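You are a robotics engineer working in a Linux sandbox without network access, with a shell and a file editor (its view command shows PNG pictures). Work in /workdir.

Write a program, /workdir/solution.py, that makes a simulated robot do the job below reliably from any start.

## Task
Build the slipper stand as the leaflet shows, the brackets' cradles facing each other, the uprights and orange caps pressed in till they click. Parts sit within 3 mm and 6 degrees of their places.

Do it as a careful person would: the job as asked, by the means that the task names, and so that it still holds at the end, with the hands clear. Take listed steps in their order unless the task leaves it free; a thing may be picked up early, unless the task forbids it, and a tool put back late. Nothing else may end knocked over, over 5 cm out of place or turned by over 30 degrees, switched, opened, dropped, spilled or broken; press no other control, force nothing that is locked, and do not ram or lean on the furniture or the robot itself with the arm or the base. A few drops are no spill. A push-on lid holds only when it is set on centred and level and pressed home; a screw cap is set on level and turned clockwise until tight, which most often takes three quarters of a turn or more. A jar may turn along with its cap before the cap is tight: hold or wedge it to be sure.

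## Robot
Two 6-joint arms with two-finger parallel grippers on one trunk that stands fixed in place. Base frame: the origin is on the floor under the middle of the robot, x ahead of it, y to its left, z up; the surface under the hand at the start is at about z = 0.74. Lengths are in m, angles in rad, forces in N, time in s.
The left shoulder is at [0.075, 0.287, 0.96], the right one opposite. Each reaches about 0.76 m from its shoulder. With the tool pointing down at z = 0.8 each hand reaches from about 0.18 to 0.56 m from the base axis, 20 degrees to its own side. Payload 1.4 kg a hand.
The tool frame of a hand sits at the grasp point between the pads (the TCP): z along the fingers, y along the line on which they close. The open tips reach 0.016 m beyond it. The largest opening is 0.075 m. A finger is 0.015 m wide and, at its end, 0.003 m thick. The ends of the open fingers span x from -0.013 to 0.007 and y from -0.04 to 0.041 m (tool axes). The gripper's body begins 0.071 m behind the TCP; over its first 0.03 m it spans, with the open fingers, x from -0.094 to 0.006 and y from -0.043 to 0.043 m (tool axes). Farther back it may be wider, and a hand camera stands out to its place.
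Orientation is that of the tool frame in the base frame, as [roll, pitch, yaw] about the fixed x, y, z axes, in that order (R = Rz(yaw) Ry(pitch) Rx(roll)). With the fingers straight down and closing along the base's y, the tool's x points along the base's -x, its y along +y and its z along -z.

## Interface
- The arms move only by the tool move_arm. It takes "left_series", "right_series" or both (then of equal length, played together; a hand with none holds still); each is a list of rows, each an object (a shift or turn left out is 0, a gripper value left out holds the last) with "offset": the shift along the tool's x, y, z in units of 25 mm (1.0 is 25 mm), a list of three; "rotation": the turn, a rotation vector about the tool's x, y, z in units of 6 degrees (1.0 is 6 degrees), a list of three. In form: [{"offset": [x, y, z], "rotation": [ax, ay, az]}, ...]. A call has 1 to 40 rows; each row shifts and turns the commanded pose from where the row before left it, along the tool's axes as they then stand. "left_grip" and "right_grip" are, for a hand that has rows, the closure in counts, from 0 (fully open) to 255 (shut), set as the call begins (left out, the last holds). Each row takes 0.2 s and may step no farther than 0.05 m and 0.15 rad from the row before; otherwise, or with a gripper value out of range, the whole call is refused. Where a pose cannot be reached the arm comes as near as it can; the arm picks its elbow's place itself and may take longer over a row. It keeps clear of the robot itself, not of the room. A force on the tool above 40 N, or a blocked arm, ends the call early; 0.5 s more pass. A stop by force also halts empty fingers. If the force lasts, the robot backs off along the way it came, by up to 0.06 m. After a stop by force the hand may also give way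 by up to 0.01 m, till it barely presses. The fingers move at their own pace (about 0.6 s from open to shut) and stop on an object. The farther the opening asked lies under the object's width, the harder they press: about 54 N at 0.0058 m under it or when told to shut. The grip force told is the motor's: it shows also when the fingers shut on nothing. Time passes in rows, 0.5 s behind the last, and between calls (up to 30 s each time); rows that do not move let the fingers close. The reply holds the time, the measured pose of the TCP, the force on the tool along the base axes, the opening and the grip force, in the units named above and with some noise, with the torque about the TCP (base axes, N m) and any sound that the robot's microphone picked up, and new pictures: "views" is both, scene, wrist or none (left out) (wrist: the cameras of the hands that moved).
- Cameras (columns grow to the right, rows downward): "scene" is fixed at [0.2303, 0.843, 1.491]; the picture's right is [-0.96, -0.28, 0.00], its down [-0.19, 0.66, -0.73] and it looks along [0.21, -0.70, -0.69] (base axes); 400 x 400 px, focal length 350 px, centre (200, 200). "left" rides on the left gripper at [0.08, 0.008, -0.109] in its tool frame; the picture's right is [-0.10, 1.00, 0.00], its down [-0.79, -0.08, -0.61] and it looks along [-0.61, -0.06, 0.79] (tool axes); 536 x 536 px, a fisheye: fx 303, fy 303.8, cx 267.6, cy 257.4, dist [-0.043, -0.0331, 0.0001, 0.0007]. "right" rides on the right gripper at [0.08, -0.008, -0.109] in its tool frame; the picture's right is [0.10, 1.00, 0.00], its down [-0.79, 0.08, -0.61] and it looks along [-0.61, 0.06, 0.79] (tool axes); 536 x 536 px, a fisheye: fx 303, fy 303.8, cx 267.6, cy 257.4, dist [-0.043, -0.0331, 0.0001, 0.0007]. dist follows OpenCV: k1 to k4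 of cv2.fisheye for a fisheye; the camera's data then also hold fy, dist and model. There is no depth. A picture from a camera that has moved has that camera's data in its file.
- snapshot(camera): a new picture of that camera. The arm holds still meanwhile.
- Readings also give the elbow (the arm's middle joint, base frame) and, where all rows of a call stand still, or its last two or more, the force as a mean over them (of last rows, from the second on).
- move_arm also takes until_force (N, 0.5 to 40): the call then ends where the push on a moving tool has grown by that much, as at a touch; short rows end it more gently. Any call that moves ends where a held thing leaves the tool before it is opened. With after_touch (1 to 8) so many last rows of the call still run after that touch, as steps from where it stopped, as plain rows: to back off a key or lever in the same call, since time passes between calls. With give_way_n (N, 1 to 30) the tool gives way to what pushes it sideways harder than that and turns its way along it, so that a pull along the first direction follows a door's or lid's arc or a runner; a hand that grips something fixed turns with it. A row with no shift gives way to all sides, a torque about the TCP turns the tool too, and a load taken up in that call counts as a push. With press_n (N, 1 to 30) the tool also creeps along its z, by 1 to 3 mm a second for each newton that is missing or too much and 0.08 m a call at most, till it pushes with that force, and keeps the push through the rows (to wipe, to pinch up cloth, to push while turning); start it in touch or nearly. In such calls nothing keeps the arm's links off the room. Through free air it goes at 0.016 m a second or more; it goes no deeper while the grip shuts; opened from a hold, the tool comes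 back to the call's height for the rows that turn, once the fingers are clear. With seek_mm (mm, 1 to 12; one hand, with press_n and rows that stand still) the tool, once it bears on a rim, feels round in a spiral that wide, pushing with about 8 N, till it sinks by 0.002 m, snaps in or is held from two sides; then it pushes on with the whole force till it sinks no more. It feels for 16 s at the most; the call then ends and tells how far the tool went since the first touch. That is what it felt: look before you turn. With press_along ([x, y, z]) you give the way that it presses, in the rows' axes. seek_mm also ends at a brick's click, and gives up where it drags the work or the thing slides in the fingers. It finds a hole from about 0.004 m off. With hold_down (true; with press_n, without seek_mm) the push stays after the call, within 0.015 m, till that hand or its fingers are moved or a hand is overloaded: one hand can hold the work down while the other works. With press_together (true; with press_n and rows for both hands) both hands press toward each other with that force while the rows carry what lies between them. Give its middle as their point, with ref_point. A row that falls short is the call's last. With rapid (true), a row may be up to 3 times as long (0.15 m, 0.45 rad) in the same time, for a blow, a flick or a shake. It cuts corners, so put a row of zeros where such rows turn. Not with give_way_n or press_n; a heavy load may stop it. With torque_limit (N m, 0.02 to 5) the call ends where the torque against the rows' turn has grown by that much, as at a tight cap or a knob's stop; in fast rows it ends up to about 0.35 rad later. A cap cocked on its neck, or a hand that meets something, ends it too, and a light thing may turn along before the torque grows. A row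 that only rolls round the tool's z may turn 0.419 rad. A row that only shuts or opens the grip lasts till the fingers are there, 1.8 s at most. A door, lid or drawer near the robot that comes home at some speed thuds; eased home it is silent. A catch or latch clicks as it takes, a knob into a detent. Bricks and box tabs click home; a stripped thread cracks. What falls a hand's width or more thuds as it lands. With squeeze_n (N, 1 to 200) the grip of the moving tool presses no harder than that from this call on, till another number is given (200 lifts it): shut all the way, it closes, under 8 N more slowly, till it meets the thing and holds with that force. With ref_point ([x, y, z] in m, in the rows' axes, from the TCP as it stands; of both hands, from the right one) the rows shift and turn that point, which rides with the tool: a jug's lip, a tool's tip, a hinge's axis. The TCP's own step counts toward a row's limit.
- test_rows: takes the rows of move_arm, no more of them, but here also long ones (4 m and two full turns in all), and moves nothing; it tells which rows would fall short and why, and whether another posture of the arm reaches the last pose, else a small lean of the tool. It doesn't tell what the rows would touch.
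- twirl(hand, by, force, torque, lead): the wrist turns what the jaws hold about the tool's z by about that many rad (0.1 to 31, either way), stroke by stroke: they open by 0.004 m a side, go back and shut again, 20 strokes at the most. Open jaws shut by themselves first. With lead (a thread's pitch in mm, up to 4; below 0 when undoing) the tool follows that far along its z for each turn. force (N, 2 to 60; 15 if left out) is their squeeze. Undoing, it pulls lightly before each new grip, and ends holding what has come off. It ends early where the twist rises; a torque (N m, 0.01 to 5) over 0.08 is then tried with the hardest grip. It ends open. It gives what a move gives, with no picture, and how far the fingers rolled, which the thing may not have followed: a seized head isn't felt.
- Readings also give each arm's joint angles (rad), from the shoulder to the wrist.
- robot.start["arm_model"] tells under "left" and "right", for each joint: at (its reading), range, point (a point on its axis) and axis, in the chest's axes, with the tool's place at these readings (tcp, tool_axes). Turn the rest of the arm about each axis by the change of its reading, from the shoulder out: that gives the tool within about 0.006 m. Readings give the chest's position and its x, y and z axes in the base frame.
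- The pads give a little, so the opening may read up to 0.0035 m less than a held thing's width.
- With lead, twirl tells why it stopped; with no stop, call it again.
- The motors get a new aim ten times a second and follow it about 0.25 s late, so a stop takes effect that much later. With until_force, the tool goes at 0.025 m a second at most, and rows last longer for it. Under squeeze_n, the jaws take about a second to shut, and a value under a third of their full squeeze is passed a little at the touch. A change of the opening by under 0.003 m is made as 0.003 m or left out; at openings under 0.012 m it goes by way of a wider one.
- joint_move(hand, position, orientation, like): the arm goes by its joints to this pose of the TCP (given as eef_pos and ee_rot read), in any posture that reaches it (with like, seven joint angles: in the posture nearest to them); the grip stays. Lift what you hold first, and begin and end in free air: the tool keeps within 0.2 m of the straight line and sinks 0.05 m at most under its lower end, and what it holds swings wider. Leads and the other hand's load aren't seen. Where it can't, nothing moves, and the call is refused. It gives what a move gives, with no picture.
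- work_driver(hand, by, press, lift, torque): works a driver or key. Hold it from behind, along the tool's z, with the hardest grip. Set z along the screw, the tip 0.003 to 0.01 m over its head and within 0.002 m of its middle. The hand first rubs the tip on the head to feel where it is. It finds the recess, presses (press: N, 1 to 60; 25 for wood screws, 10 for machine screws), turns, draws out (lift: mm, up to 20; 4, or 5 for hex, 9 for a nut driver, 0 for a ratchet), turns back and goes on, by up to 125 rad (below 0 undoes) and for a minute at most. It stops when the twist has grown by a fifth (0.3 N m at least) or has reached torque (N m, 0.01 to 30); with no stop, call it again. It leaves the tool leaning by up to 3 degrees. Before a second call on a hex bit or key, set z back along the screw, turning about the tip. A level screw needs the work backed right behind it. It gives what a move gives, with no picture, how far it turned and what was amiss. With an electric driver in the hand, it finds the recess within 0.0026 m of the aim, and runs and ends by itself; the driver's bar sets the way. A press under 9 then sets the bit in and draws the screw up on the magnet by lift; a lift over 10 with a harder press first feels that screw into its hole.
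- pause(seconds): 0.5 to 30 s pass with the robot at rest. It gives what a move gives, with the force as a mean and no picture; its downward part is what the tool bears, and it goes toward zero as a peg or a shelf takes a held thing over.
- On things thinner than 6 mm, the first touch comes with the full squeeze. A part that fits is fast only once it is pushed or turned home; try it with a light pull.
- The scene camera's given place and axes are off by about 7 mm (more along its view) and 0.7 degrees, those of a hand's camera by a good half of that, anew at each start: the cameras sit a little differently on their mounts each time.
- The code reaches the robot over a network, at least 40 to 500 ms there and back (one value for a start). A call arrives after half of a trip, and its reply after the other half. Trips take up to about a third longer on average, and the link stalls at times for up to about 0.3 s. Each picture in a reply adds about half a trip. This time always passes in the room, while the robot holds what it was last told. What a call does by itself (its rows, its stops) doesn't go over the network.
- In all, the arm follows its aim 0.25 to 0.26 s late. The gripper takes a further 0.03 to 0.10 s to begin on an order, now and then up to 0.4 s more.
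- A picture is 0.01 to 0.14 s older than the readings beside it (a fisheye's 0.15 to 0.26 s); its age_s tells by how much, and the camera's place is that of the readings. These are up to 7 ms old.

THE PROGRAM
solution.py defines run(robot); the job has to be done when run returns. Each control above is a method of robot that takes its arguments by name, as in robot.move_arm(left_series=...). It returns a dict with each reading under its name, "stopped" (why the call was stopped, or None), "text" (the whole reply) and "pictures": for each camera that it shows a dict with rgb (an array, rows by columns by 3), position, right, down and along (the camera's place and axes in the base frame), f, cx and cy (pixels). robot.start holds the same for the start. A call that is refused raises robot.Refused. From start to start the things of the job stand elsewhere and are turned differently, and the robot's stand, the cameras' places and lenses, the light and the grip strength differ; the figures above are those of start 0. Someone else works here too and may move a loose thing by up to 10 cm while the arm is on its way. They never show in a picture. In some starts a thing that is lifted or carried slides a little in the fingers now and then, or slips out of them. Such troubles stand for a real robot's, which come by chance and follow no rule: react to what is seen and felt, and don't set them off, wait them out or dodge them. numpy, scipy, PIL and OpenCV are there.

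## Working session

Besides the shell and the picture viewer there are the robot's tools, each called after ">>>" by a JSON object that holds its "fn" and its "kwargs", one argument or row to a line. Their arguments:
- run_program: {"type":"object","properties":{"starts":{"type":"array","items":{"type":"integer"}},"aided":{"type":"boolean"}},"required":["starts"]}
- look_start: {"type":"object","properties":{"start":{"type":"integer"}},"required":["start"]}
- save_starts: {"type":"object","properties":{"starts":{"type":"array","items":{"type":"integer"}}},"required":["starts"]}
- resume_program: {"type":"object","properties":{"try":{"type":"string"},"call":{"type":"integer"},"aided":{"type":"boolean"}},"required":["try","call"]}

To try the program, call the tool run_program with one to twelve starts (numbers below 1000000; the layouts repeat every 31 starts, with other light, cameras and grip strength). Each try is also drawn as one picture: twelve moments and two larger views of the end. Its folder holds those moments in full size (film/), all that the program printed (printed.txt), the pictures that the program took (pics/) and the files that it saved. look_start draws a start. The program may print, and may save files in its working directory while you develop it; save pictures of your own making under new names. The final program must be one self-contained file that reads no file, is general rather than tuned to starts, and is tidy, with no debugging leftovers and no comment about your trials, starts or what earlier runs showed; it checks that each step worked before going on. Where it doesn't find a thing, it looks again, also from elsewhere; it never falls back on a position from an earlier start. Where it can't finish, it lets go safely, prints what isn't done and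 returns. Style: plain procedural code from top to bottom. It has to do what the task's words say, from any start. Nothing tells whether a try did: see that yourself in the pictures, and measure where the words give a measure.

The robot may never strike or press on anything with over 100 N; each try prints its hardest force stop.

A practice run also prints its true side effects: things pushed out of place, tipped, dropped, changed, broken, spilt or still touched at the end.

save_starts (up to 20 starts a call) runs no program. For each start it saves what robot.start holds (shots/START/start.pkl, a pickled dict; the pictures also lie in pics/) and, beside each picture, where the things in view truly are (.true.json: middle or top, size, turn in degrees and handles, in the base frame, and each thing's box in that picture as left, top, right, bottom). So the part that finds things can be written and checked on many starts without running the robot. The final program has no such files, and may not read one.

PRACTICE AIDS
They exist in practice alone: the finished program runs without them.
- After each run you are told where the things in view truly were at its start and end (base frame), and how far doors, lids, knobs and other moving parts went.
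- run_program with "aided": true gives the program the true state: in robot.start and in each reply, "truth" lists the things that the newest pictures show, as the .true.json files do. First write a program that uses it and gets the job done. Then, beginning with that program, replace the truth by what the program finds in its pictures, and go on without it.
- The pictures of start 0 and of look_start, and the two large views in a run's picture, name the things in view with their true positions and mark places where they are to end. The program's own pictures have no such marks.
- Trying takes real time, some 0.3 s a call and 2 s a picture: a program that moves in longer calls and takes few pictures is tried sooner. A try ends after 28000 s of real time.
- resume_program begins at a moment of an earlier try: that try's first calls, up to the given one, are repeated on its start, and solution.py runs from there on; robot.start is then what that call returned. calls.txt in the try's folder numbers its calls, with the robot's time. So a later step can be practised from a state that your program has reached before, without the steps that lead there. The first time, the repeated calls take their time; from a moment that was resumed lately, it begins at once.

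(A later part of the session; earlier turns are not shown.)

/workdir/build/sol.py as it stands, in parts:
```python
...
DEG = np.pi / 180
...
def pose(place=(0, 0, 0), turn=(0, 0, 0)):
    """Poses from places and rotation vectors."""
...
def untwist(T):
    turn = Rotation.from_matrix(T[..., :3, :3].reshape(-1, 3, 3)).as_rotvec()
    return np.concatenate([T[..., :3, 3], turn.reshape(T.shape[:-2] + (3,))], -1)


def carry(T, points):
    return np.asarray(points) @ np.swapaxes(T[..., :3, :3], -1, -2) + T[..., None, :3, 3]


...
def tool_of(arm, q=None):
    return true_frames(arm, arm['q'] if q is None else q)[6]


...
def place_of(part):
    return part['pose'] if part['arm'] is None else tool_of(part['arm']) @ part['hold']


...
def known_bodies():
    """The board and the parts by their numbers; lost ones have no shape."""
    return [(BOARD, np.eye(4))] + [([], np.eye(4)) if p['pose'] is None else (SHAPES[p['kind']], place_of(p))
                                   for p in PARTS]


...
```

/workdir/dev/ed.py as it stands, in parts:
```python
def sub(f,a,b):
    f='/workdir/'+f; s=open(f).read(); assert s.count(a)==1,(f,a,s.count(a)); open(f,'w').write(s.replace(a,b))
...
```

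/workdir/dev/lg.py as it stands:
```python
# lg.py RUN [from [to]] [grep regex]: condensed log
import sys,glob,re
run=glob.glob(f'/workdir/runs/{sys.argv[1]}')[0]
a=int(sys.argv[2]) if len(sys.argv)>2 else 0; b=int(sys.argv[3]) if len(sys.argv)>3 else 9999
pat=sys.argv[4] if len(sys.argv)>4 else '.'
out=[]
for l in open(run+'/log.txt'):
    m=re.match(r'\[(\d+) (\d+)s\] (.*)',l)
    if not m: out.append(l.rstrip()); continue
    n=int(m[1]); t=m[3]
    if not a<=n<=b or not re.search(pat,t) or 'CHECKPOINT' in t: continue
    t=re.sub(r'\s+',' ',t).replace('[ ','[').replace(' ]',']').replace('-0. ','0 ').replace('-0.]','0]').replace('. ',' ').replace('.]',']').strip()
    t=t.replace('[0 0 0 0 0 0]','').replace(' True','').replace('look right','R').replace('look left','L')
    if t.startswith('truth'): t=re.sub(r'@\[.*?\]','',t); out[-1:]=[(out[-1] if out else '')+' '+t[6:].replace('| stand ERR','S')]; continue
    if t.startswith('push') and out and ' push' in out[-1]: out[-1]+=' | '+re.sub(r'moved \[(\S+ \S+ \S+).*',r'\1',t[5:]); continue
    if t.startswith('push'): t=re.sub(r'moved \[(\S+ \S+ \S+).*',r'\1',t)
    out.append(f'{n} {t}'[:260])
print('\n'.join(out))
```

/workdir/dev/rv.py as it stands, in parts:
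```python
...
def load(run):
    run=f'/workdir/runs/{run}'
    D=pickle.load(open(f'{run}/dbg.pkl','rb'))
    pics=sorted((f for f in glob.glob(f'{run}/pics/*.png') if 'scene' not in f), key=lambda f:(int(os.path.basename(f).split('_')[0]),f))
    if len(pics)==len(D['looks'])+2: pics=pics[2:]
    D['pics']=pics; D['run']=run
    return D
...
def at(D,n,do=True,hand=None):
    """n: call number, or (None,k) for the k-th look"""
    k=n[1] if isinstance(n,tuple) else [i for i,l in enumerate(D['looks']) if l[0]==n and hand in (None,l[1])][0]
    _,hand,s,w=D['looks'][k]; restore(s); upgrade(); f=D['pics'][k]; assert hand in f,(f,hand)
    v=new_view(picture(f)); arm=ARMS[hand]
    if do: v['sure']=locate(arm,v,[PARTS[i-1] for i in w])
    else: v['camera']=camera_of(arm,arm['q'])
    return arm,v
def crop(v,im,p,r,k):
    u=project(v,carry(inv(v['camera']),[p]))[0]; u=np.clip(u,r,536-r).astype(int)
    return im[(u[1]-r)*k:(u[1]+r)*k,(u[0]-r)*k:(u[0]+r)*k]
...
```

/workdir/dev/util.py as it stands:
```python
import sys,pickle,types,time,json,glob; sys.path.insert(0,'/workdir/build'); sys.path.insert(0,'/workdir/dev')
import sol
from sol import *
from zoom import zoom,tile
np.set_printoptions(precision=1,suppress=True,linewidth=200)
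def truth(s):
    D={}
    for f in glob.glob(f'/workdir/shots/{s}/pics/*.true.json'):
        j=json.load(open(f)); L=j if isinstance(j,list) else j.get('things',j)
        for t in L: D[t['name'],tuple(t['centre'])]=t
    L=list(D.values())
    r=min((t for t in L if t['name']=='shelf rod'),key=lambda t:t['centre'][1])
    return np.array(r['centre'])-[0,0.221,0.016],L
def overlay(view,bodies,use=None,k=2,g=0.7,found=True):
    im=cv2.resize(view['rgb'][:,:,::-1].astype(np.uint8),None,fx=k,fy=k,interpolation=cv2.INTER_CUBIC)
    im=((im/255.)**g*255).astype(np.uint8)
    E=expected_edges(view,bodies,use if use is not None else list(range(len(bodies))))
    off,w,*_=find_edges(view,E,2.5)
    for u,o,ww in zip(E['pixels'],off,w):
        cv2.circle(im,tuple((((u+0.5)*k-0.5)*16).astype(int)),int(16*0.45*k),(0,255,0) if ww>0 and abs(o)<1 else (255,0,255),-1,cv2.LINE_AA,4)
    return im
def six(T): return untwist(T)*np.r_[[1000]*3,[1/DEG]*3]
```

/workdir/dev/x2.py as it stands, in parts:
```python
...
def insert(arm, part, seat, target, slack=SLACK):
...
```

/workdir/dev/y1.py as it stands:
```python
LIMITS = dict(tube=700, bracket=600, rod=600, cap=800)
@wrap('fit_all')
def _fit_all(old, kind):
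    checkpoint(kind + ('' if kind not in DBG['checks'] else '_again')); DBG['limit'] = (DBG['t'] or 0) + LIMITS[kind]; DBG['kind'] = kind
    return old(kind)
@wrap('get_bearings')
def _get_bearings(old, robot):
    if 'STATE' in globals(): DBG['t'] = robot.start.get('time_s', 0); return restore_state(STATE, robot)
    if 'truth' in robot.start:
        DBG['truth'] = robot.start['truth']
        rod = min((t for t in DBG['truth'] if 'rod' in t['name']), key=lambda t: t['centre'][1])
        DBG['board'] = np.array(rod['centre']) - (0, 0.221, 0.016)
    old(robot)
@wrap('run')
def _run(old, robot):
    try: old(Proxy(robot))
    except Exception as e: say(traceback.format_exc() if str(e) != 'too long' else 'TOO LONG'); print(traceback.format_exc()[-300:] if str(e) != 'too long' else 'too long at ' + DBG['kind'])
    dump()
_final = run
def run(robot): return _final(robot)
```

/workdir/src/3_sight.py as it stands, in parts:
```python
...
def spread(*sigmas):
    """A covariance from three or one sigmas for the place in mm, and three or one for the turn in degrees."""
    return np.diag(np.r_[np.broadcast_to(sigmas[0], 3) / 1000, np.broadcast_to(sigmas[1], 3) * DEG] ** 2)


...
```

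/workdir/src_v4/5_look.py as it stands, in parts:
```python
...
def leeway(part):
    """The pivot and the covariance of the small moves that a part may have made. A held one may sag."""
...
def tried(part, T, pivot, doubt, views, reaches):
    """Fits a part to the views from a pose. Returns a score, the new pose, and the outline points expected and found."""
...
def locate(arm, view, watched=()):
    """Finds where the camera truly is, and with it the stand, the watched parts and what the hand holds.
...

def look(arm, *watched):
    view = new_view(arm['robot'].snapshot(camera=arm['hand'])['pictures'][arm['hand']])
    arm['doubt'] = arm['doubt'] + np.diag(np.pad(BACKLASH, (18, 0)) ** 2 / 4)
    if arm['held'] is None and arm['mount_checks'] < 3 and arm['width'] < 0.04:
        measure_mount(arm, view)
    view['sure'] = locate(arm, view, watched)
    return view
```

```bash
cd /workdir && cat > dev/held.py <<'E'
# held.py RUN... : looks at which the held part is poorly matched
import sys; sys.path.insert(0,'/workdir/dev')
from rv import *
for run in sys.argv[1:]:
    D=load(run); out=[]
    for k,(n,hand,s,w) in enumerate(D['looks']):
        a,P,_=pickle.loads(s)
        if a[hand]['held'] is None: continue
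        arm,v=at(D,(None,k)); p=arm['held']; c,f=p['seen']
        out.append('%s%d:%d/%d%s'%(p['kind'][0],n,f,c,'!'*int(f<.65*c)))
    print(run,' '.join(out))
E
(python dev/held.py 016_start1 016_start0 013_start8 016_start4 > /tmp/a.txt & python dev/held.py 013_start11 013_start27 013_start1 016_start26 016_start15 >/tmp/b.txt; wait; cat /tmp/a.txt /tmp/b.txt) 2>&1
```

```text
016_start1 t29:27/36 t32:28/59! t34:38/58 t51:14/42! t53:31/60! t65:23/60! t67:21/58! t81:39/60 t83:31/63! t97:24/54! t99:25/59! t113:26/53! t115:26/58! t129:35/57! t131:34/60! t148:23/61! t150:23/60! t163:38/59!
016_start0 t30:60/68 t32:58/72 t34:50/72 t65:62/66 t68:34/41 t70:31/40 t79:29/36 t81:37/41 t89:31/38 t91:42/45 t126:57/61 t128:49/60 t130:48/58 t160:44/49 t162:46/54 t164:42/51 b210:248/275 b212:217/238 b214:211/236 b227:237/257 b250:382/446 b252:411/466 b254:251/468! b274:454/515 b276:297/509! b278:312/513! b321:355/418 b324:195/242 b326:179/204 b350:168/304! b353:156/261! b355:156/260! b368:165/262! b370:171/262 b386:161/263! r405:106/111 r407:76/93 r409:87/104 r417:100/102 r436:107/107 r438:101/109 r440:102/108 r447:101/102 r466:110/111 r468:110/110 r470:108/108 r477:100/102 r496:107/110 r498:110/110 r500:106/109 r507:95/101 c539:22/30 c541:24/32 c543:25/31 c577:13/34! c580:6/33! c582:7/36! c598:1/17! c600:2/38! c613:6/25! c615:16/30! c658:24/27 c660:25/27 c662:25/27 c682:27/38 c685:23/38! c687:21/38! c702:7/14! c735:16/26! c738:27/27 c740:21/25 c765:31/33 c767:9/27! c769:7/27!
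013_start8 t32:61/75 t34:60/74 t36:65/76 t67:44/51 t70:38/42 t72:41/45 t82:33/39 t84:40/45 t117:65/67 t119:53/65 t121:51/64 t153:7/7 t155:7/7 t157:6/6 b193:144/317! b195:162/280! b197:165/278! b215:73/272! b236:316/412 b238:439/465 b240:371/471 b263:262/315 b266:208/262 b268:214/261 b283:199/258 r303:87/87 r305:70/77 r307:66/68 r314:87/87 r329:89/89 r331:84/86 r333:84/84 r341:86/90 r358:102/109 r360:94/107 r362:101/107 r369:85/106 r388:87/87 r391:86/88 r393:84/85 r402:85/87 c432:18/24 c434:19/27 c436:14/25! c470:5/36! c473:5/36! c475:5/36! c485:7/38! c487:2/33! c504:3/22! c506:27/33 c542:23/29 c545:20/29 c547:21/28 c587:33/35 c590:14/30! c592:10/32! c609:14/34!
016_start4 
013_start11 t32:54/60 t34:40/59 t36:43/61 t63:40/45 t66:35/41 t68:36/38 t103:60/63 t105:56/66 t107:54/66 t134:57/64 t136:56/61 t138:53/62 b178:200/232 b180:171/213 b182:175/211 b193:186/226 b214:170/207 b216:166/203 b218:164/204 b226:184/218 b248:100/279! b251:196/311! b253:113/321! b275:324/391 b278:268/335 b280:281/336 b289:267/309 r309:98/103 r311:83/102 r313:74/100 r322:53/67 r340:95/102 r342:74/91 r344:97/105 r355:87/94 r371:108/108 r373:98/108 r375:103/105 r381:95/98 r398:98/103 r400:99/108 r402:101/109 r413:97/97 c443:18/24 c445:31/40 c447:32/39 c456:29/36 c458:30/36 c465:24/34 c467:32/38 c507:25/31 c509:27/33 c511:25/34 c526:28/29 c569:18/32! c572:17/33! c574:19/32! c607:20/28 c609:18/19 c611:15/24!
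013_start27 t32:67/72 t34:52/72 t36:53/64 t70:54/61 t73:33/41 t75:37/37 t101:58/63 t103:45/61 t105:52/63 t130:14/20 t132:8/16! t134:13/18 b177:242/272 b179:203/235 b181:204/233 b190:221/250 b210:303/400 b212:387/436 b214:320/436 b239:250/316 b242:203/270 b244:204/267 b264:196/263 r285:105/106 r287:84/94 r289:81/89 r296:96/100 r312:98/104 r314:96/107 r316:94/107 r323:97/100 r341:104/105 r343:97/104 r345:101/108 r353:96/98 r372:95/100 r374:107/108 r376:99/107 r384:92/101 c411:21/27 c413:21/30 c415:22/28 c454:21/27 c457:18/24 c459:17/20 c476:22/24 c522:19/26 c525:21/28 c527:20/25 c541:17/23 c581:29/30 c584:29/29 c586:27/27
013_start1 t29:51/56 t32:40/59 t34:41/54 t148:57/60 t150:38/46 t152:35/45 t172:22/38! t174:29/47! t184:30/45 t186:27/49! t195:32/53! t197:29/50! t199:26/41! t201:23/37! t207:28/44! t209:37/47 t211:23/41! t213:22/41! t232:22/37! t234:25/38 t243:28/42 t245:26/36 t247:27/51! t249:30/45 t260:24/36 t262:22/40! t272:32/45 t274:28/44! t276:48/65 t278:50/64 t289:43/57 t291:47/63 t306:42/46 t308:53/64 t326:52/65 t328:51/62 t346:47/62 t348:50/61 t363:49/64 t365:53/61 t384:57/62 t386:51/63 t403:44/45
016_start26 
016_start15 t28:53/59 t31:49/64 t33:46/59 t69:62/67 t71:43/47 t73:41/48 t145:19/23 t147:19/21 t149:20/21
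```

```bash
cd /workdir && cat > dev/hv.py <<'E'
# hv.py RUN:n ... : held part overlays
import sys; sys.path.insert(0,'/workdir/dev')
from rv import *
if os.path.exists('/workdir/v/a.png'): os.remove('/workdir/v/a.png')
ims=[]
for a in sys.argv[1:]:
    run,n=a.split(':'); D=load(run); arm,v=at(D,int(n)); p=arm['held']; T=place_of(p)
    k,r=(1,200) if p['kind'] in('bracket','rod') else (4,50) if p['kind']=='cap' else (2,100)
    ims.append(crop(v,overlay(v,known_bodies()+v['hand'],[p['number']],k,.6) if k>1 else cv2.resize(overlay(v,known_bodies()+v['hand'],[p['number']],2,.6),None,fx=.5,fy=.5,interpolation=cv2.INTER_AREA),T[:3,3],r,k))
    print(a,p['seen'],six(p['hold']))
while len(ims)%4: ims.append(0*ims[0])
cv2.imwrite('/workdir/v/a.png',np.vstack([np.hstack(ims[i:i+4]) for i in range(0,len(ims),4)]))
E
python dev/hv.py 013_start8:193 013_start8:215 013_start11:248 016_start0:276 016_start0:580 016_start0:598 016_start0:767 013_start8:473 013_start8:590 016_start1:32 016_start1:65 016_start1:148
```

```text
013_start8:193 (np.float64(317.0), np.float64(144.0)) [ -17.8   -1.8   28.9 -177.4   -0.2   30.5]
013_start8:215 (np.float64(272.0), np.float64(73.0)) [-18.8  -2.   27.4 177.3  -0.  -31. ]
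013_start11:248 (np.float64(279.0), np.float64(100.0)) [  13.1  -21.    38.8  104.4 -104.4  -37.5]
016_start0:276 (np.float64(509.0), np.float64(297.0)) [ 29.4  21.2  12.2  61.9 -61.5 -73.6]
016_start0:580 (np.float64(33.0), np.float64(6.0)) [   2.9   -0.    12.8  -60.1 -128.8   21.9]
016_start0:598 (np.float64(17.0), np.float64(1.0)) [   2.9   -0.    12.8  -60.1 -128.8   21.9]
016_start0:767 (np.float64(27.0), np.float64(9.0)) [  -1.7    0.    12.3 -158.8   13.9  -74.1]
013_start8:473 (np.float64(36.0), np.float64(5.0)) [   0.9   -0.    11.1  -76.5 -132.5   20.3]
013_start8:590 (np.float64(30.0), np.float64(14.0)) [  1.4   0.2   9.4 163.2   0.   76. ]
016_start1:32 (np.float64(59.0), np.float64(28.0)) [ -12.4    0.2   -6.1   31.4 -116.6  -17.9]
016_start1:65 (np.float64(60.0), np.float64(23.0)) [ -11.4   -0.    -5.6   31.3 -116.7  -18.1]
016_start1:148 (np.float64(61.0), np.float64(23.0)) [ -12.1    0.2   -4.8   31.3 -116.8  -18.1]
```

View /workdir/v/a.png

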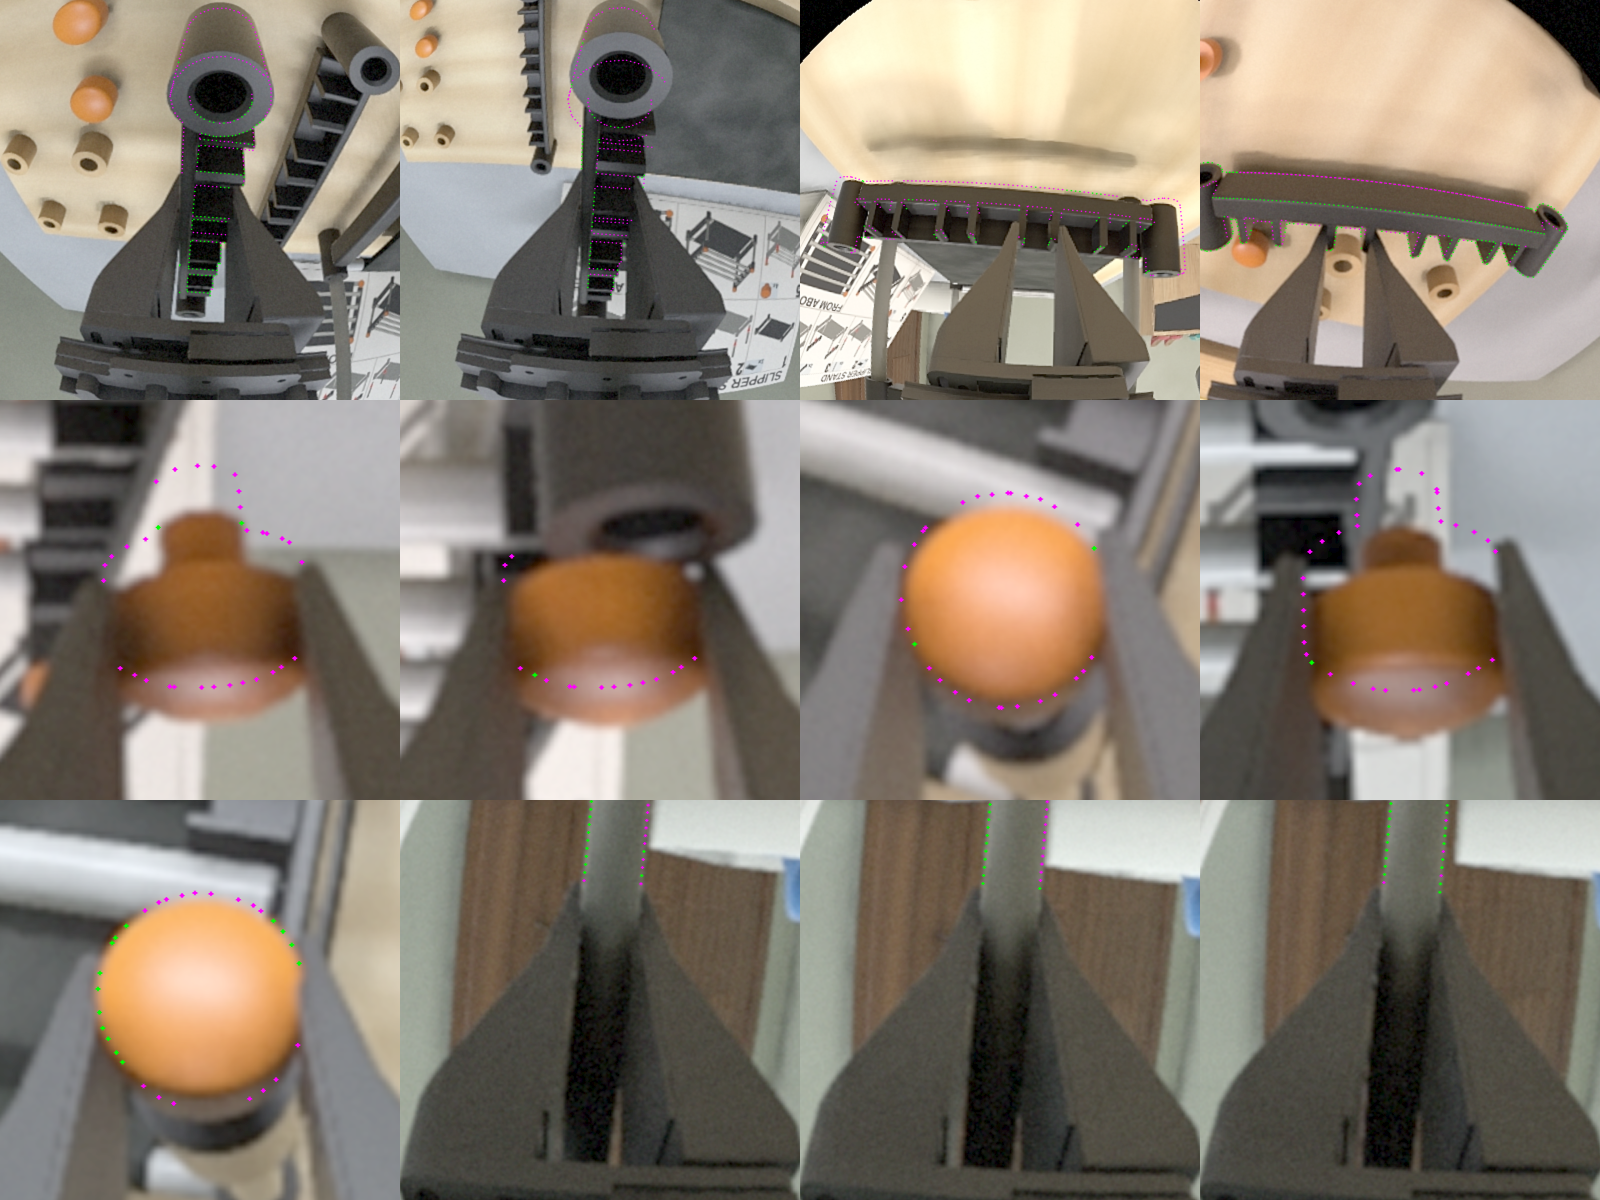

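```bash
cd /workdir && python - <<'E'
import sys; sys.path.insert(0,'dev')
from ed import *
sub('src/5_look.py',"def look(arm, *watched):",'''def follow_slip(part, view):
    """A held part that isn't seen well where it was taken may have slid or swung in the fingers."""
    count, found = part['seen']
    if found < 0.75 * count:
        tool, doubt = leeway(part)
        doubt, T = 4 * doubt + spread((1.5, 0.1, 1.5), (0.5, 2, 0.5)), tool @ part['taken']
        score, T, seen = max((tried(part, pose(-drop * Z) @ T, tool, doubt, [view], reaches) for drop in (0, 0.005)
                              for reaches in ((10, 7, 5, 3, 2.5), (24, 17, 12, 8, 5, 3, 2.5))), key=first)
        if score > max(found - 0.45 * count + 2, 0.1 * seen[0]):
            part.update(hold=inv(tool) @ T, taken=inv(tool) @ T, seen=seen)


def look(arm, *watched):''')
sub('src/5_look.py',"""    view['sure'] = locate(arm, view, watched)
""","""    view['sure'] = locate(arm, view, watched)
    if view['sure'] and arm['held'] is not None:
        follow_slip(arm['held'], view)
""")
E
dev/mk.sh dev/dbg.py dev/log.py dev/y1.py
cat > dev/slip.py <<'E'
import sys; sys.path.insert(0,'/workdir/dev')
from rv import *
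import re
for run in sys.argv[1:]:
    D=load(run); tr={}
    for l in open(D['run']+'/log.txt'):
        m=re.match(r'\[(\d+) .*truth.*?ERR\[.*?\]@\[(.*?)\] y(\S+) t(\d+)',l)
        if m: tr[int(m[1])]=np.array(m[2].split(),float)
    for k,(n,hand,s,w) in enumerate(D['looks']):
        a,P,_=pickle.loads(s)
        if a[hand]['held'] is None: continue
        arm,v=at(D,(None,k)); p=arm['held']; c,f=p['seen']
        if f>=.75*c: continue
        mid=[{'bracket':(0,-.0006,.02025),'cap':(0,0,-.00375)}.get(p['kind'],(0,0,0))]
        T=place_of(p); t=time.process_time(); follow_slip(p,v); U=place_of(p)
        e=lambda T:(carry(T,mid)[0]*1000-tr[n]).round(0) if n in tr else ''
        if p['seen']!=(c,f) or f<.55*c: print(run[4:],p['kind'][0]+str(n),'%d/%d>%d/%d'%(f,c,*p['seen'][::-1]),e(T),e(U),'turn',(untwist(U@inv(T))[3:]/DEG).round(1),'%.1fs'%(time.process_time()-t))
E
(python dev/slip.py 016_start1 016_start0 > /tmp/a.txt & python dev/slip.py 013_start11 013_start27 013_start1 013_start8 >/tmp/b.txt; wait; cat /tmp/a.txt /tmp/b.txt | sed 's/\[ */[/g; s/  */ /g; s/\. / /g') 2>&1
```

```text
1822 solution.py
start1 t32 28/59>28/59 [-0 -1 0.] [-0 -1 0.] turn [-0 -0 0.] 0.1s
start1 t51 14/42>14/42 [-1 -3 -0.] [-1 -3 -0.] turn [-0 0 -0.] 0.1s
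start1 t53 31/60>35/52 [-1 -4 0.] [-1 -4 4.] turn [0.5 -0.2 -0 ] 0.1s
start1 t65 23/60>23/60 [-2 -5 1.] [-2 -5 1.] turn [0 -0 -0.] 0.1s
start1 t67 21/58>21/58 [-1 -3 -0.] [-1 -3 -0.] turn [0 -0 -0.] 0.1s
start1 t81 39/60>48/60 [-0 -6 -1.] [-1 -6 -1.] turn [0.2 -0 0 ] 0.1s
start1 t83 31/63>31/63 [-1 -4 -0.] [-1 -4 -0.] turn [0 -0 -0.] 0.1s
start1 t97 24/54>41/60 [-1 -4 -1.] [-1 -4 1.] turn [0.6 -0.1 -0 ] 0.1s
start1 t99 25/59>25/59 [0 -3 1.] [0 -3 1.] turn [-0 0 -0.] 0.1s
start1 t113 26/53>38/51 [-1 -4 1.] [-1 -4 1.] turn [0.4 0.2 -0 ] 0.1s
start1 t115 26/58>40/57 [-1 -5 0.] [-1 -5 0.] turn [0.5 0.1 -0 ] 0.1s
start1 t129 35/57>42/52 [-2 -5 -5.] [-2 -5 -5.] turn [0.3 0.1 0 ] 0.1s
start1 t148 23/61>44/59 [-1 -5 -2.] [-1 -5 -2.] turn [0.1 0.1 0 ] 0.1s
start1 t150 23/60>23/60 [-0 -4 -0.] [-0 -4 -0.] turn [-0 -0 0.] 0.1s
start0 b254 251/468>251/468 [0 -0 1.] [0 -0 1.] turn [-0 -0 0.] 0.2s
start0 b350 168/304>257/302 [-2 1 2.] [-1 -0 1.] turn [-0.3 -0.5 -0 ] 0.2s
start0 b353 156/261>218/263 [-2 -0 1.] [-1 -0 1.] turn [0.2 -1 -0.1] 0.2s
start0 b355 156/260>217/263 [-2 0 2.] [-0 0 1.] turn [0.1 -1 -0.2] 0.2s
start0 b368 165/262>226/263 [-2 -0 1.] [-0 -0 1.] turn [0.1 -0.9 -0.2] 0.2s
start0 b370 171/262>222/263 [-2 0 1.] [-1 -0 1.] turn [0.2 -0.9 -0.2] 0.2s
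start0 b386 161/263>217/259 [-1 1 1.] [1 1 1.] turn [-0.1 -1 -0.2] 0.2s
start0 c577 13/34>20/29 [-2 3 -3.] [-1 2 1.] turn [-0.2 -0.3 -0 ] 0.1s
start0 c580 6/33>25/31 [-3 -1 -4.] [-2 -1 -0.] turn [0.1 -0.2 -0 ] 0.1s
start0 c582 7/36>27/31 [-4 -1 -4.] [-3 -1 -0.] turn [0.3 -0.7 0 ] 0.1s
start0 c598 1/17>13/19 [-4 -0 -4.] [-3 -0 0.] turn [0.1 -0.4 -0 ] 0.1s
start0 c600 2/38>2/38 [-4 -1 -4.] [-4 -1 -4.] turn [-0 0 0.] 0.1s
start0 c613 6/25>22/29 [-4 -1 -3.] [-3 -1 0.] turn [0.2 -0.9 -0 ] 0.1s
start0 c615 16/30>16/30 [-2 -1 0.] [-2 -1 0.] turn [-0 0 0.] 0.1s
start0 c702 7/14>7/14 [2 0 -1.] [2 0 -1.] turn [0 -0 0.] 0.1s
start0 c735 16/26>26/26 [0 0 0.] [-0 -0 2.] turn [0 -0.1 -0 ] 0.1s
start0 c767 9/27>24/29 [1 1 -1.] [0 1 -3.] turn [-0.1 0.3 0 ] 0.1s
start0 c769 7/27>16/24 [1 1 -1.] [2 1 -6.] turn [0 -0 -0.] 0.1s
start11 b248 100/279>203/283 [1 -6 1.] [1 -1 1.] turn [2.7 0.4 0.2] 0.2s
start11 b251 196/311>289/320 [-6 -3 2.] [-1 -1 0.] turn [0.9 -1.5 0.1] 0.2s
start11 b253 113/321>229/319 [-7 -4 1.] [-2 -1 0.] turn [1.1 -1.1 0.3] 0.2s
start11 c572 17/33>17/33 [-1 -1 -1.] [-1 -1 -1.] turn [-0 -0 0.] 0.1s
start11 c607 20/28>26/28 [2 0 -1.] [3 1 -2.] turn [0.1 -0.8 0 ] 0.1s
start11 c611 15/24>22/26 [2 1 -2.] [2 1 -3.] turn [0.4 -0.6 -0 ] 0.1s
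start27 t34 52/72>61/68 [-1 0 -3.] [-0 0 -0.] turn [0.1 -1.6 -0 ] 0.1s
start27 t130 14/20>21/21 [0 1 1.] [0 1 -4.] turn [-0.3 -0.1 0 ] 0.1s
start27 t132 8/16>13/16 [1 -1 0.] [1 -1 0.] turn [0.2 0.5 -0 ] 0.1s
start27 c541 17/23>25/25 [0 0 -2.] [0 0 -2.] turn [0.3 -0.6 0 ] 0.1s
start1 t172 22/38>30/39 [2 -0 -1.] [2 0 -0.] turn [0.4 -0.4 0 ] 0.1s
start1 t174 29/47>36/47 [2 -1 1.] [3 1 3.] turn [1.4 -0.8 -0 ] 0.1s
start1 t213 22/41>22/41 [2 -0 0.] [2 -0 0.] turn [0 0 0.] 0.1s
start1 t243 28/42>39/43 [2 -1 0.] [2 1 5.] turn [2.2 -1.2 -0 ] 0.1s
start1 t247 27/51>35/47 [2 1 1.] [2 2 3.] turn [1.2 -0.6 0 ] 0.1s
start1 t274 28/44>33/41 [2 0 -0.] [3 2 4.] turn [2.1 -0.9 -0 ] 0.1s
start1 t276 48/65>56/63 [4 1 -1.] [5 1 1.] turn [0.3 -1.4 -0 ] 0.1s
start8 b193 144/317>295/326 [3 0 -1.] [0 0 1.] turn [-0.1 0.9 0.2] 0.2s
start8 b195 162/280>271/286 [3 1 0.] [0 1 2.] turn [0 1.1 -0.2] 0.2s
start8 b197 165/278>263/279 [3 1 -1.] [-1 1 1.] turn [0 1 -0.1] 0.2s
start8 b215 73/272>252/289 [4 0 0.] [0 0 1.] turn [0.1 -3 0.2] 0.2s
start8 c470 5/36>5/36 [-3 3 -4.] [-3 3 -4.] turn [0 0 -0.] 0.1s
start8 c473 5/36>26/35 [-5 -1 -5.] [-3 -0 1.] turn [0.1 -0.3 0 ] 0.1s
start8 c475 5/36>26/36 [-5 -1 -5.] [-4 -0 1.] turn [0.1 -0.3 0 ] 0.1s
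start8 c485 7/38>25/34 [-5 -0 -4.] [-3 0 1.] turn [0.2 -0.8 0 ] 0.1s
start8 c487 2/33>28/36 [-5 -1 -4.] [-4 -1 2.] turn [0.1 -0.4 0 ] 0.1s
start8 c504 3/22>24/36 [-5 -1 -4.] [-4 -1 1.] turn [0.2 -0.9 0 ] 0.1s
start8 c590 14/30>25/33 [1 -0 -1.] [0 -1 -0.] turn [-0.1 0.3 0 ] 0.1s
start8 c592 10/32>21/31 [1 0 -0.] [0 -0 -1.] turn [-0 0.2 -0 ] 0.1s
start8 c609 14/34>19/20 [1 -0 -0.] [1 0 -4.] turn [0 -0.1 0 ] 0.1s
```

```bash
cd /workdir && python dev/lg.py 016_start0 555 625 | cut -c1-220; python dev/lg.py 013_start8 450 475 | cut -c1-220
```

```text
557 L 0.92 jump [0.2 1.2 0.3] stand [0 -0.2 0] | cap12 28/30 [-0.3 -0.2 -0.3 0 -0.1 0] cap12 ERR[-0.1 -0.1 -1.1] y76.0 t0 S[0.3 0.1 0]
557 MOVED cap12 clicked fresh
557 PLAN cap13 left cost 9.9 grasp [-4 5 11 60 129 -22] to [-68 154 201 0 0 59] final cpu 0
559 travel right 12s miss [0.4 0.5 -1.7] q [4 36 93 48 -1 35] w 0.0298
560 R 0.78 jump [0.4 -0.1 0.7] stand [0 0 0]
561 travel right 3s miss [-0.6 0.4 -1.2] q [7 40 90 52 -9 58] w 0.0298
562 R 0.82 jump [1.7 0 0.2] stand [0 0.1 0]
562 INSPECT cap13 [([-24, -355, 15, 0, 0, 10, 0, 10, 0], (27.2)), ([-23, -356, 13, 1, 8, 6, -10, 1, 0], (4.6)), ([-23, -355, 13, -8, 1, 6, -1, -10, 0], (1.5))] ERR[0 -0.2 -0.4]@[-24 -355 12] y113.0 t0
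562 PLAN cap13 left cost 9.9 grasp [-4 5 11 60 129 -22] to [-68 154 201 0 0 59] final cpu 0
565 travel left 19s miss [-2 2.9 -5.6] q [-56 50 74 17 -2 -3] w 0.0382
566 L 0.80 jump [-0.8 1.2 -2.2] stand [0 0 0] | cap13 30/35 [-0.1 0.2 0 0 0 0] cap13 ERR[-0.2 0 -0.4] y113.0 t0 S[0.3 0.2 0]
568 L 0.84 jump [0.8 1.2 -0.2] stand [0 0 0] | cap13 35/42 [-0.2 0 -0.1 0 0 0] cap13 ERR[-0.3 0 -0.5] y113.0 t0 S[0.3 0.2 0]
571 settle [-1.4 2.3 -5.5 0.2 0.4 0.2] -> [-0.2 0 -0.4 -0.5 0 0.2] n 2
574 settle [1.1 -1.6 -6 -0.5 0 0.2] -> [0.3 0.8 -0.5 0 0.1 -0.1] n 3
576 PICK w 0.0218
577 L 0.81 jump [-1.3 -0.2 -0.3] stand [0 0 0] | cap13 13/34  cap13 ERR[-1.9 3.3 -2.9] y113.0 t1 S[0.3 0.2 0]
579 travel left 10s miss [-0.3 0 -3.7] q [-1 -23 125 38 -9 -10] w 0.0218
580 L 0.89 jump [-0.6 -0.4 0.4] stand [0.2 0.1 0] | cap13 4/33  cap13 ERR[-2.7 -1 -3.8] y178.0 t2 S[0.5 0.3 0]
582 L 0.87 jump [-0.2 -0.1 0.1] stand [0.1 0 0] | cap13 7/36  cap13 ERR[-3.5 -0.9 -3.8] y178.0 t0 S[0.5 0.3 0]
582 settle [0.1 -0.6 3.9 -0.1 -0.8 -0.4] -> [0.1 -0.6 3.9 -0.1 -0.8 -0.4] n 0
588 lower (0.6 0.5 -8.8) (-1.1 0.6 -7.4) (-4.8 0.4 -7.5) (-8.5 0.5 -7.4) (-11.2 0.6 -7.5) (-14.4 0.3 1.4) end [-14.4 0.3 1.4 0.5 -2.1 -0.9] F [0.3 -0.6 4.4]
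589 push 5 0.4 -1.4 0.1 | 9 0.2 -0.5 0
590 PRESS False
591 push 13 -1.1 -0.6 -2.2 | 16 -1.5 0.2 -2.1 | 19 -0.7 -0.5 -1.1 | 22 -0.3 -0.4 0.1 | 25 0 0.4 0 | 28 -0.4 -1 -0.5
596 PRESS False
597 push 0 3.9 0.4 4.8
598 L 0.89 jump [-0.5 0.7 0.2] stand [0.2 -0.2 0] | cap13 1/17  cap13 ERR[-3.8 -0.5 -3.8] y178.0 t4 S[0.8 0.1 0]
600 L 0.88 jump [-0.1 0.4 0.4] stand [0.1 -0.2 0] | cap13 2/37  cap13 ERR[-4.1 -0.7 -3.6] y178.0 t3 S[0.8 -0.1 0]
602 settle [-8.7 2.6 5.7 -0.1 -3 -0.5] -> [-1.4 -0.8 -2.3 0 -2.5 -1.1] n 2
609 lower (1.8 -0.5 -13.5) (3.1 -0.8 -11.0) (-0.6 0.2 -7.6) (-2.2 1.0 -7.5) (-3.9 1.6 -7.6) (-6.6 0.9 -7.8) (-7.5 0.9 -7.4) end [-7.5 0.9 -7.4 1.1 -3.7 -2.9] F [-6.3 0.3 12]
610 push 5 1.3 -0.2 0.7 | 9 0 -0.7 0.1
611 PRESS False
612 push 0 -0.6 0.5 -1
613 L 0.92 jump [-0.2 0.2 0.2] stand [0.1 0 0] | cap13 6/27  cap13 ERR[-3.8 -1 -3.4] y-179.0 t1 S[1 -0.1 0]
613 feel [1.3 0.3 3.2] ERR[-2.5 -0.6 -0.2]@[-55 154 208] y-179.0 t1
615 L 0.89 jump [0.1 0.2 0.4] stand [0 0 0] | cap13 16/30 [-0.5 0.2 -0.7 0 0 0] cap13 ERR[-2.1 -0.6 0.4] y-179.0 t0 S[1 -0.1 0]
619 settle [-7.3 0.8 0.6 1 -3.9 -2.9] -> [0.9 -0.1 -1.5 0.5 -3.1 -2.3] n 4
450 R 0.76 jump [-0.3 0.2 -0.3] stand [0.1 -0.1 0]
451 travel right 4s miss [-2.4 -0.8 -2.1] q [17 48 77 67 0 -4] w 0.0299
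452 R 0.71 jump [0.8 0.8 -0.8] stand [0.1 0 0]
452 INSPECT cap12 [([-13, -333, 15, 0, 0, 10, 0, 10, 0], (28.0)), ([-13, -332, 13, 0, -8, 6, 10, 0, 0], (4.9)), ([-13, -333, 13, -8, 0, 6, 0, -10, 0], (2.5))] ERR[-0.1 -0.1 -0.3]@[-13 -333 12] y-47.0 t0
452 PLAN cap12 left cost 9.7 grasp [-3 4 11 76 132 -20] to [-64 151 201 0 0 70] final cpu 0
455 travel left 22s miss [-0.1 -0.9 2] q [-62 58 55 35 0 -5] w 0.0407
456 L 0.81 jump [-0.1 1.2 -0.1] stand [0 0 0] | cap12 30/33 [-0.2 0.2 0 0 0 0] cap12 ERR[-0.3 0.1 -0.3] y-47.0 t0 S[0 0.5 0]@[3
458 L 0.84 jump [-0.6 0.3 -1.6] stand [0 0 0] | cap12 35/39 [0.1 0.2 0 0 0 0] cap12 ERR[-0.2 0.3 -0.3] y-47.0 t0 S[0 0.5 0]@[3
464 settle [-0.5 0.2 -3.3 0.2 0.1 0] -> [0.2 -1.3 0.9 -0.5 -0.4 0.1] n 5
467 settle [1 -2.6 -4.9 -0.5 -0.4 0.1] -> [-0.1 0.2 0.6 -0.1 -0.3 0.2] n 3
469 PICK w 0.0225
470 L 0.76 jump [-0.8 0.2 -0.9] stand [0 0 0] | cap12 5/36  cap12 ERR[-2.9 3.3 -4.1] y-47.0 t2 S[0 0.5 0]@[3
472 travel left 18s miss [-0.1 -3.1 7] q [-14 -24 123 52 -13 -24] w 0.0225
473 L 0.91 jump [-0.2 0.6 1.2] stand [0.1 -0.4 0.1] | cap12 5/36  cap12 ERR[-4.5 -0.8 -4.7] y23.0 t2 S[0.1 0.1 0]
475 L 0.91 jump [-0.1 -0.1 0.4] stand [0.1 0.1 0] | cap12 5/36  cap12 ERR[-4.9 -0.8 -4.6] y23.0 t3 S[0.2 0.2 0]
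```

```bash
cd /workdir && cat > dev/picks.py <<'E'
# error of the hold at the first look after each pick, in tool axes (true - believed)
import sys; sys.path.insert(0,'/workdir/dev')
from rv import *
import re
kinds=sys.argv[1]
for run in sys.argv[2:]:
    D=load(run); tr={}
    for l in open(D['run']+'/log.txt'):
        m=re.match(r'\[(\d+) .*truth.*?ERR\[.*?\]@\[(.*?)\] y(\S+) t(\d+)',l)
        if m: tr[int(m[1])]=np.array(m[2].split(),float)
    last=None
    for k,(n,hand,s,w) in enumerate(D['looks']):
        a,P,_=pickle.loads(s); h=a[hand]['held']; was,last=last,h and h['number']
        if h is None or was==last or h['kind'] not in kinds or n not in tr: continue
        for p in P: p.setdefault('taken',p['hold'])
        D['looks'][k]=(n,hand,pickle.dumps((a,P,_)),w)
        arm,v=at(D,(None,k)); p=arm['held']; T=tool_of(arm)
        mid=[{'bracket':(0,-.0006,.02025),'cap':(0,0,-.00375)}.get(p['kind'],(0,0,0))]
        e=(tr[n]-carry(T@p['taken'],mid)[0]*1000)@T[:3,:3]
        print(run[4:],p['kind'],n,hand[0],'hold',(p['taken'][:3,3]*1000).round(),'axis',p['taken'][:3,2].round(2)*10,'pitch %.0f'%(np.arccos(-T[2,2])/DEG),'q',(arm['q']/DEG).round().astype(int),'err',e.round(),'w',arm['width'])
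E
python dev/picks.py cap 016_start0 013_start11 013_start27 013_start8 012_start8 012_start11 012_start27 012_start14 012_start30 2>&1 | sed 's/\[ */[/g; s/  */ /g; s/\. / /g'
```

```text
start0 cap 539 l hold [2 -0 14.] axis [-5 0 -8.7] pitch 29 q [-61 54 67 33 -4 -7] err [-1 0 -1.] w 0.0223
start0 cap 577 l hold [3 -0 13.] axis [-6.4 0 -7.7] pitch 38 q [-56 56 67 20 -2 -3] err [-5 -1 0.] w 0.0218
start0 cap 658 r hold [-3 0 13.] axis [-6.4 0 7.7] pitch 39 q [13 36 117 31 -40 82] err [2 1 -1.] w 0.0217
start0 cap 682 r hold [-3 0 8.] axis [-8.6 0 -5 ] pitch 30 q [36 36 110 50 24 -51] err [0 -0 -1.] w 0.0223
start0 cap 735 r hold [-5 0 13.] axis [-6.5 0 7.6] pitch 42 q [28 56 84 78 -15 15] err [0 0 0.] w 0.0217
start0 cap 765 l hold [-2 0 12.] axis [7.7 0 -6.4] pitch 40 q [-56 60 58 27 24 28] err [1 1 -2.] w 0.0225
start11 cap 443 l hold [3 0 12.] axis [-6.5 0 -7.6] pitch 39 q [-54 40 98 8 5 9] err [-2 1 -1.] w 0.0221
start11 cap 507 l hold [-4 0 7.] axis [-4.9 0 -8.7] pitch 27 q [-54 60 58 42 12 26] err [-0 -0 1.] w 0.0224
start11 cap 569 r hold [2 -0 12.] axis [-7.7 0 -6.4] pitch 50 q [0 19 139 -23 -22 -20] err [-1 1 1.] w 0.0224
start11 cap 607 r hold [-3 0 13.] axis [-3.3 0 -9.4] pitch 19 q [10 16 126 21 1 1] err [2 0 -0.] w 0.0221
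start27 cap 411 l hold [0 -0 12.] axis [-5 0 -8.7] pitch 30 q [-60 54 68 30 2 1] err [0 0 -1.] w 0.0218
start27 cap 454 l hold [-3 0 9.] axis [-1.6 -0 -9.9] pitch 9 q [-60 42 85 45 4 2] err [-0 -0 -1.] w 0.0221
start27 cap 522 r hold [2 0 12.] axis [-5 -0 -8.6] pitch 30 q [13 6 141 15 21 50] err [-2 0 -2.] w 0.0219
start27 cap 581 r hold [-0 -0 11.] axis [5 -0 -8.7] pitch 30 q [-7 35 112 62 -14 20] err [0 -0 0.] w 0.0218
start8 cap 432 l hold [-1 -0 13.] axis [-4.9 0 -8.7] pitch 28 q [-66 57 59 32 -3 -9] err [-2 0 0.] w 0.0217
start8 cap 470 l hold [1 -0 11.] axis [-5 0 -8.7] pitch 27 q [-61 65 46 39 1 -5] err [-6 1 -2.] w 0.0225
start8 cap 542 r hold [1 -0 13.] axis [-5 0 -8.6] pitch 30 q [7 4 142 19 25 53] err [-0 0 -1.] w 0.0218
start8 cap 587 l hold [3 -0 9.] axis [7.7 -0 -6.4] pitch 39 q [-66 61 55 31 28 33] err [0 0 -2.] w 0.0218
start30 cap 1623 l hold [-4 -0 11.] axis [-7.7 0 -6.4] pitch 50 q [-64 72 42 17 4 -1] err [-0 -0 1.] w 0.0221
start30 cap 1660 r hold [1 0 11.] axis [-6.4 -0 -7.7] pitch 39 q [-14 15 136 -12 -2 -3] err [0 0 -1.] w 0.0218
start30 cap 1765 r hold [1 0 11.] axis [-6.3 0 -7.8] pitch 39 q [-7 9 142 -12 -4 -6] err [-1 0 -1.] w 0.0218
```

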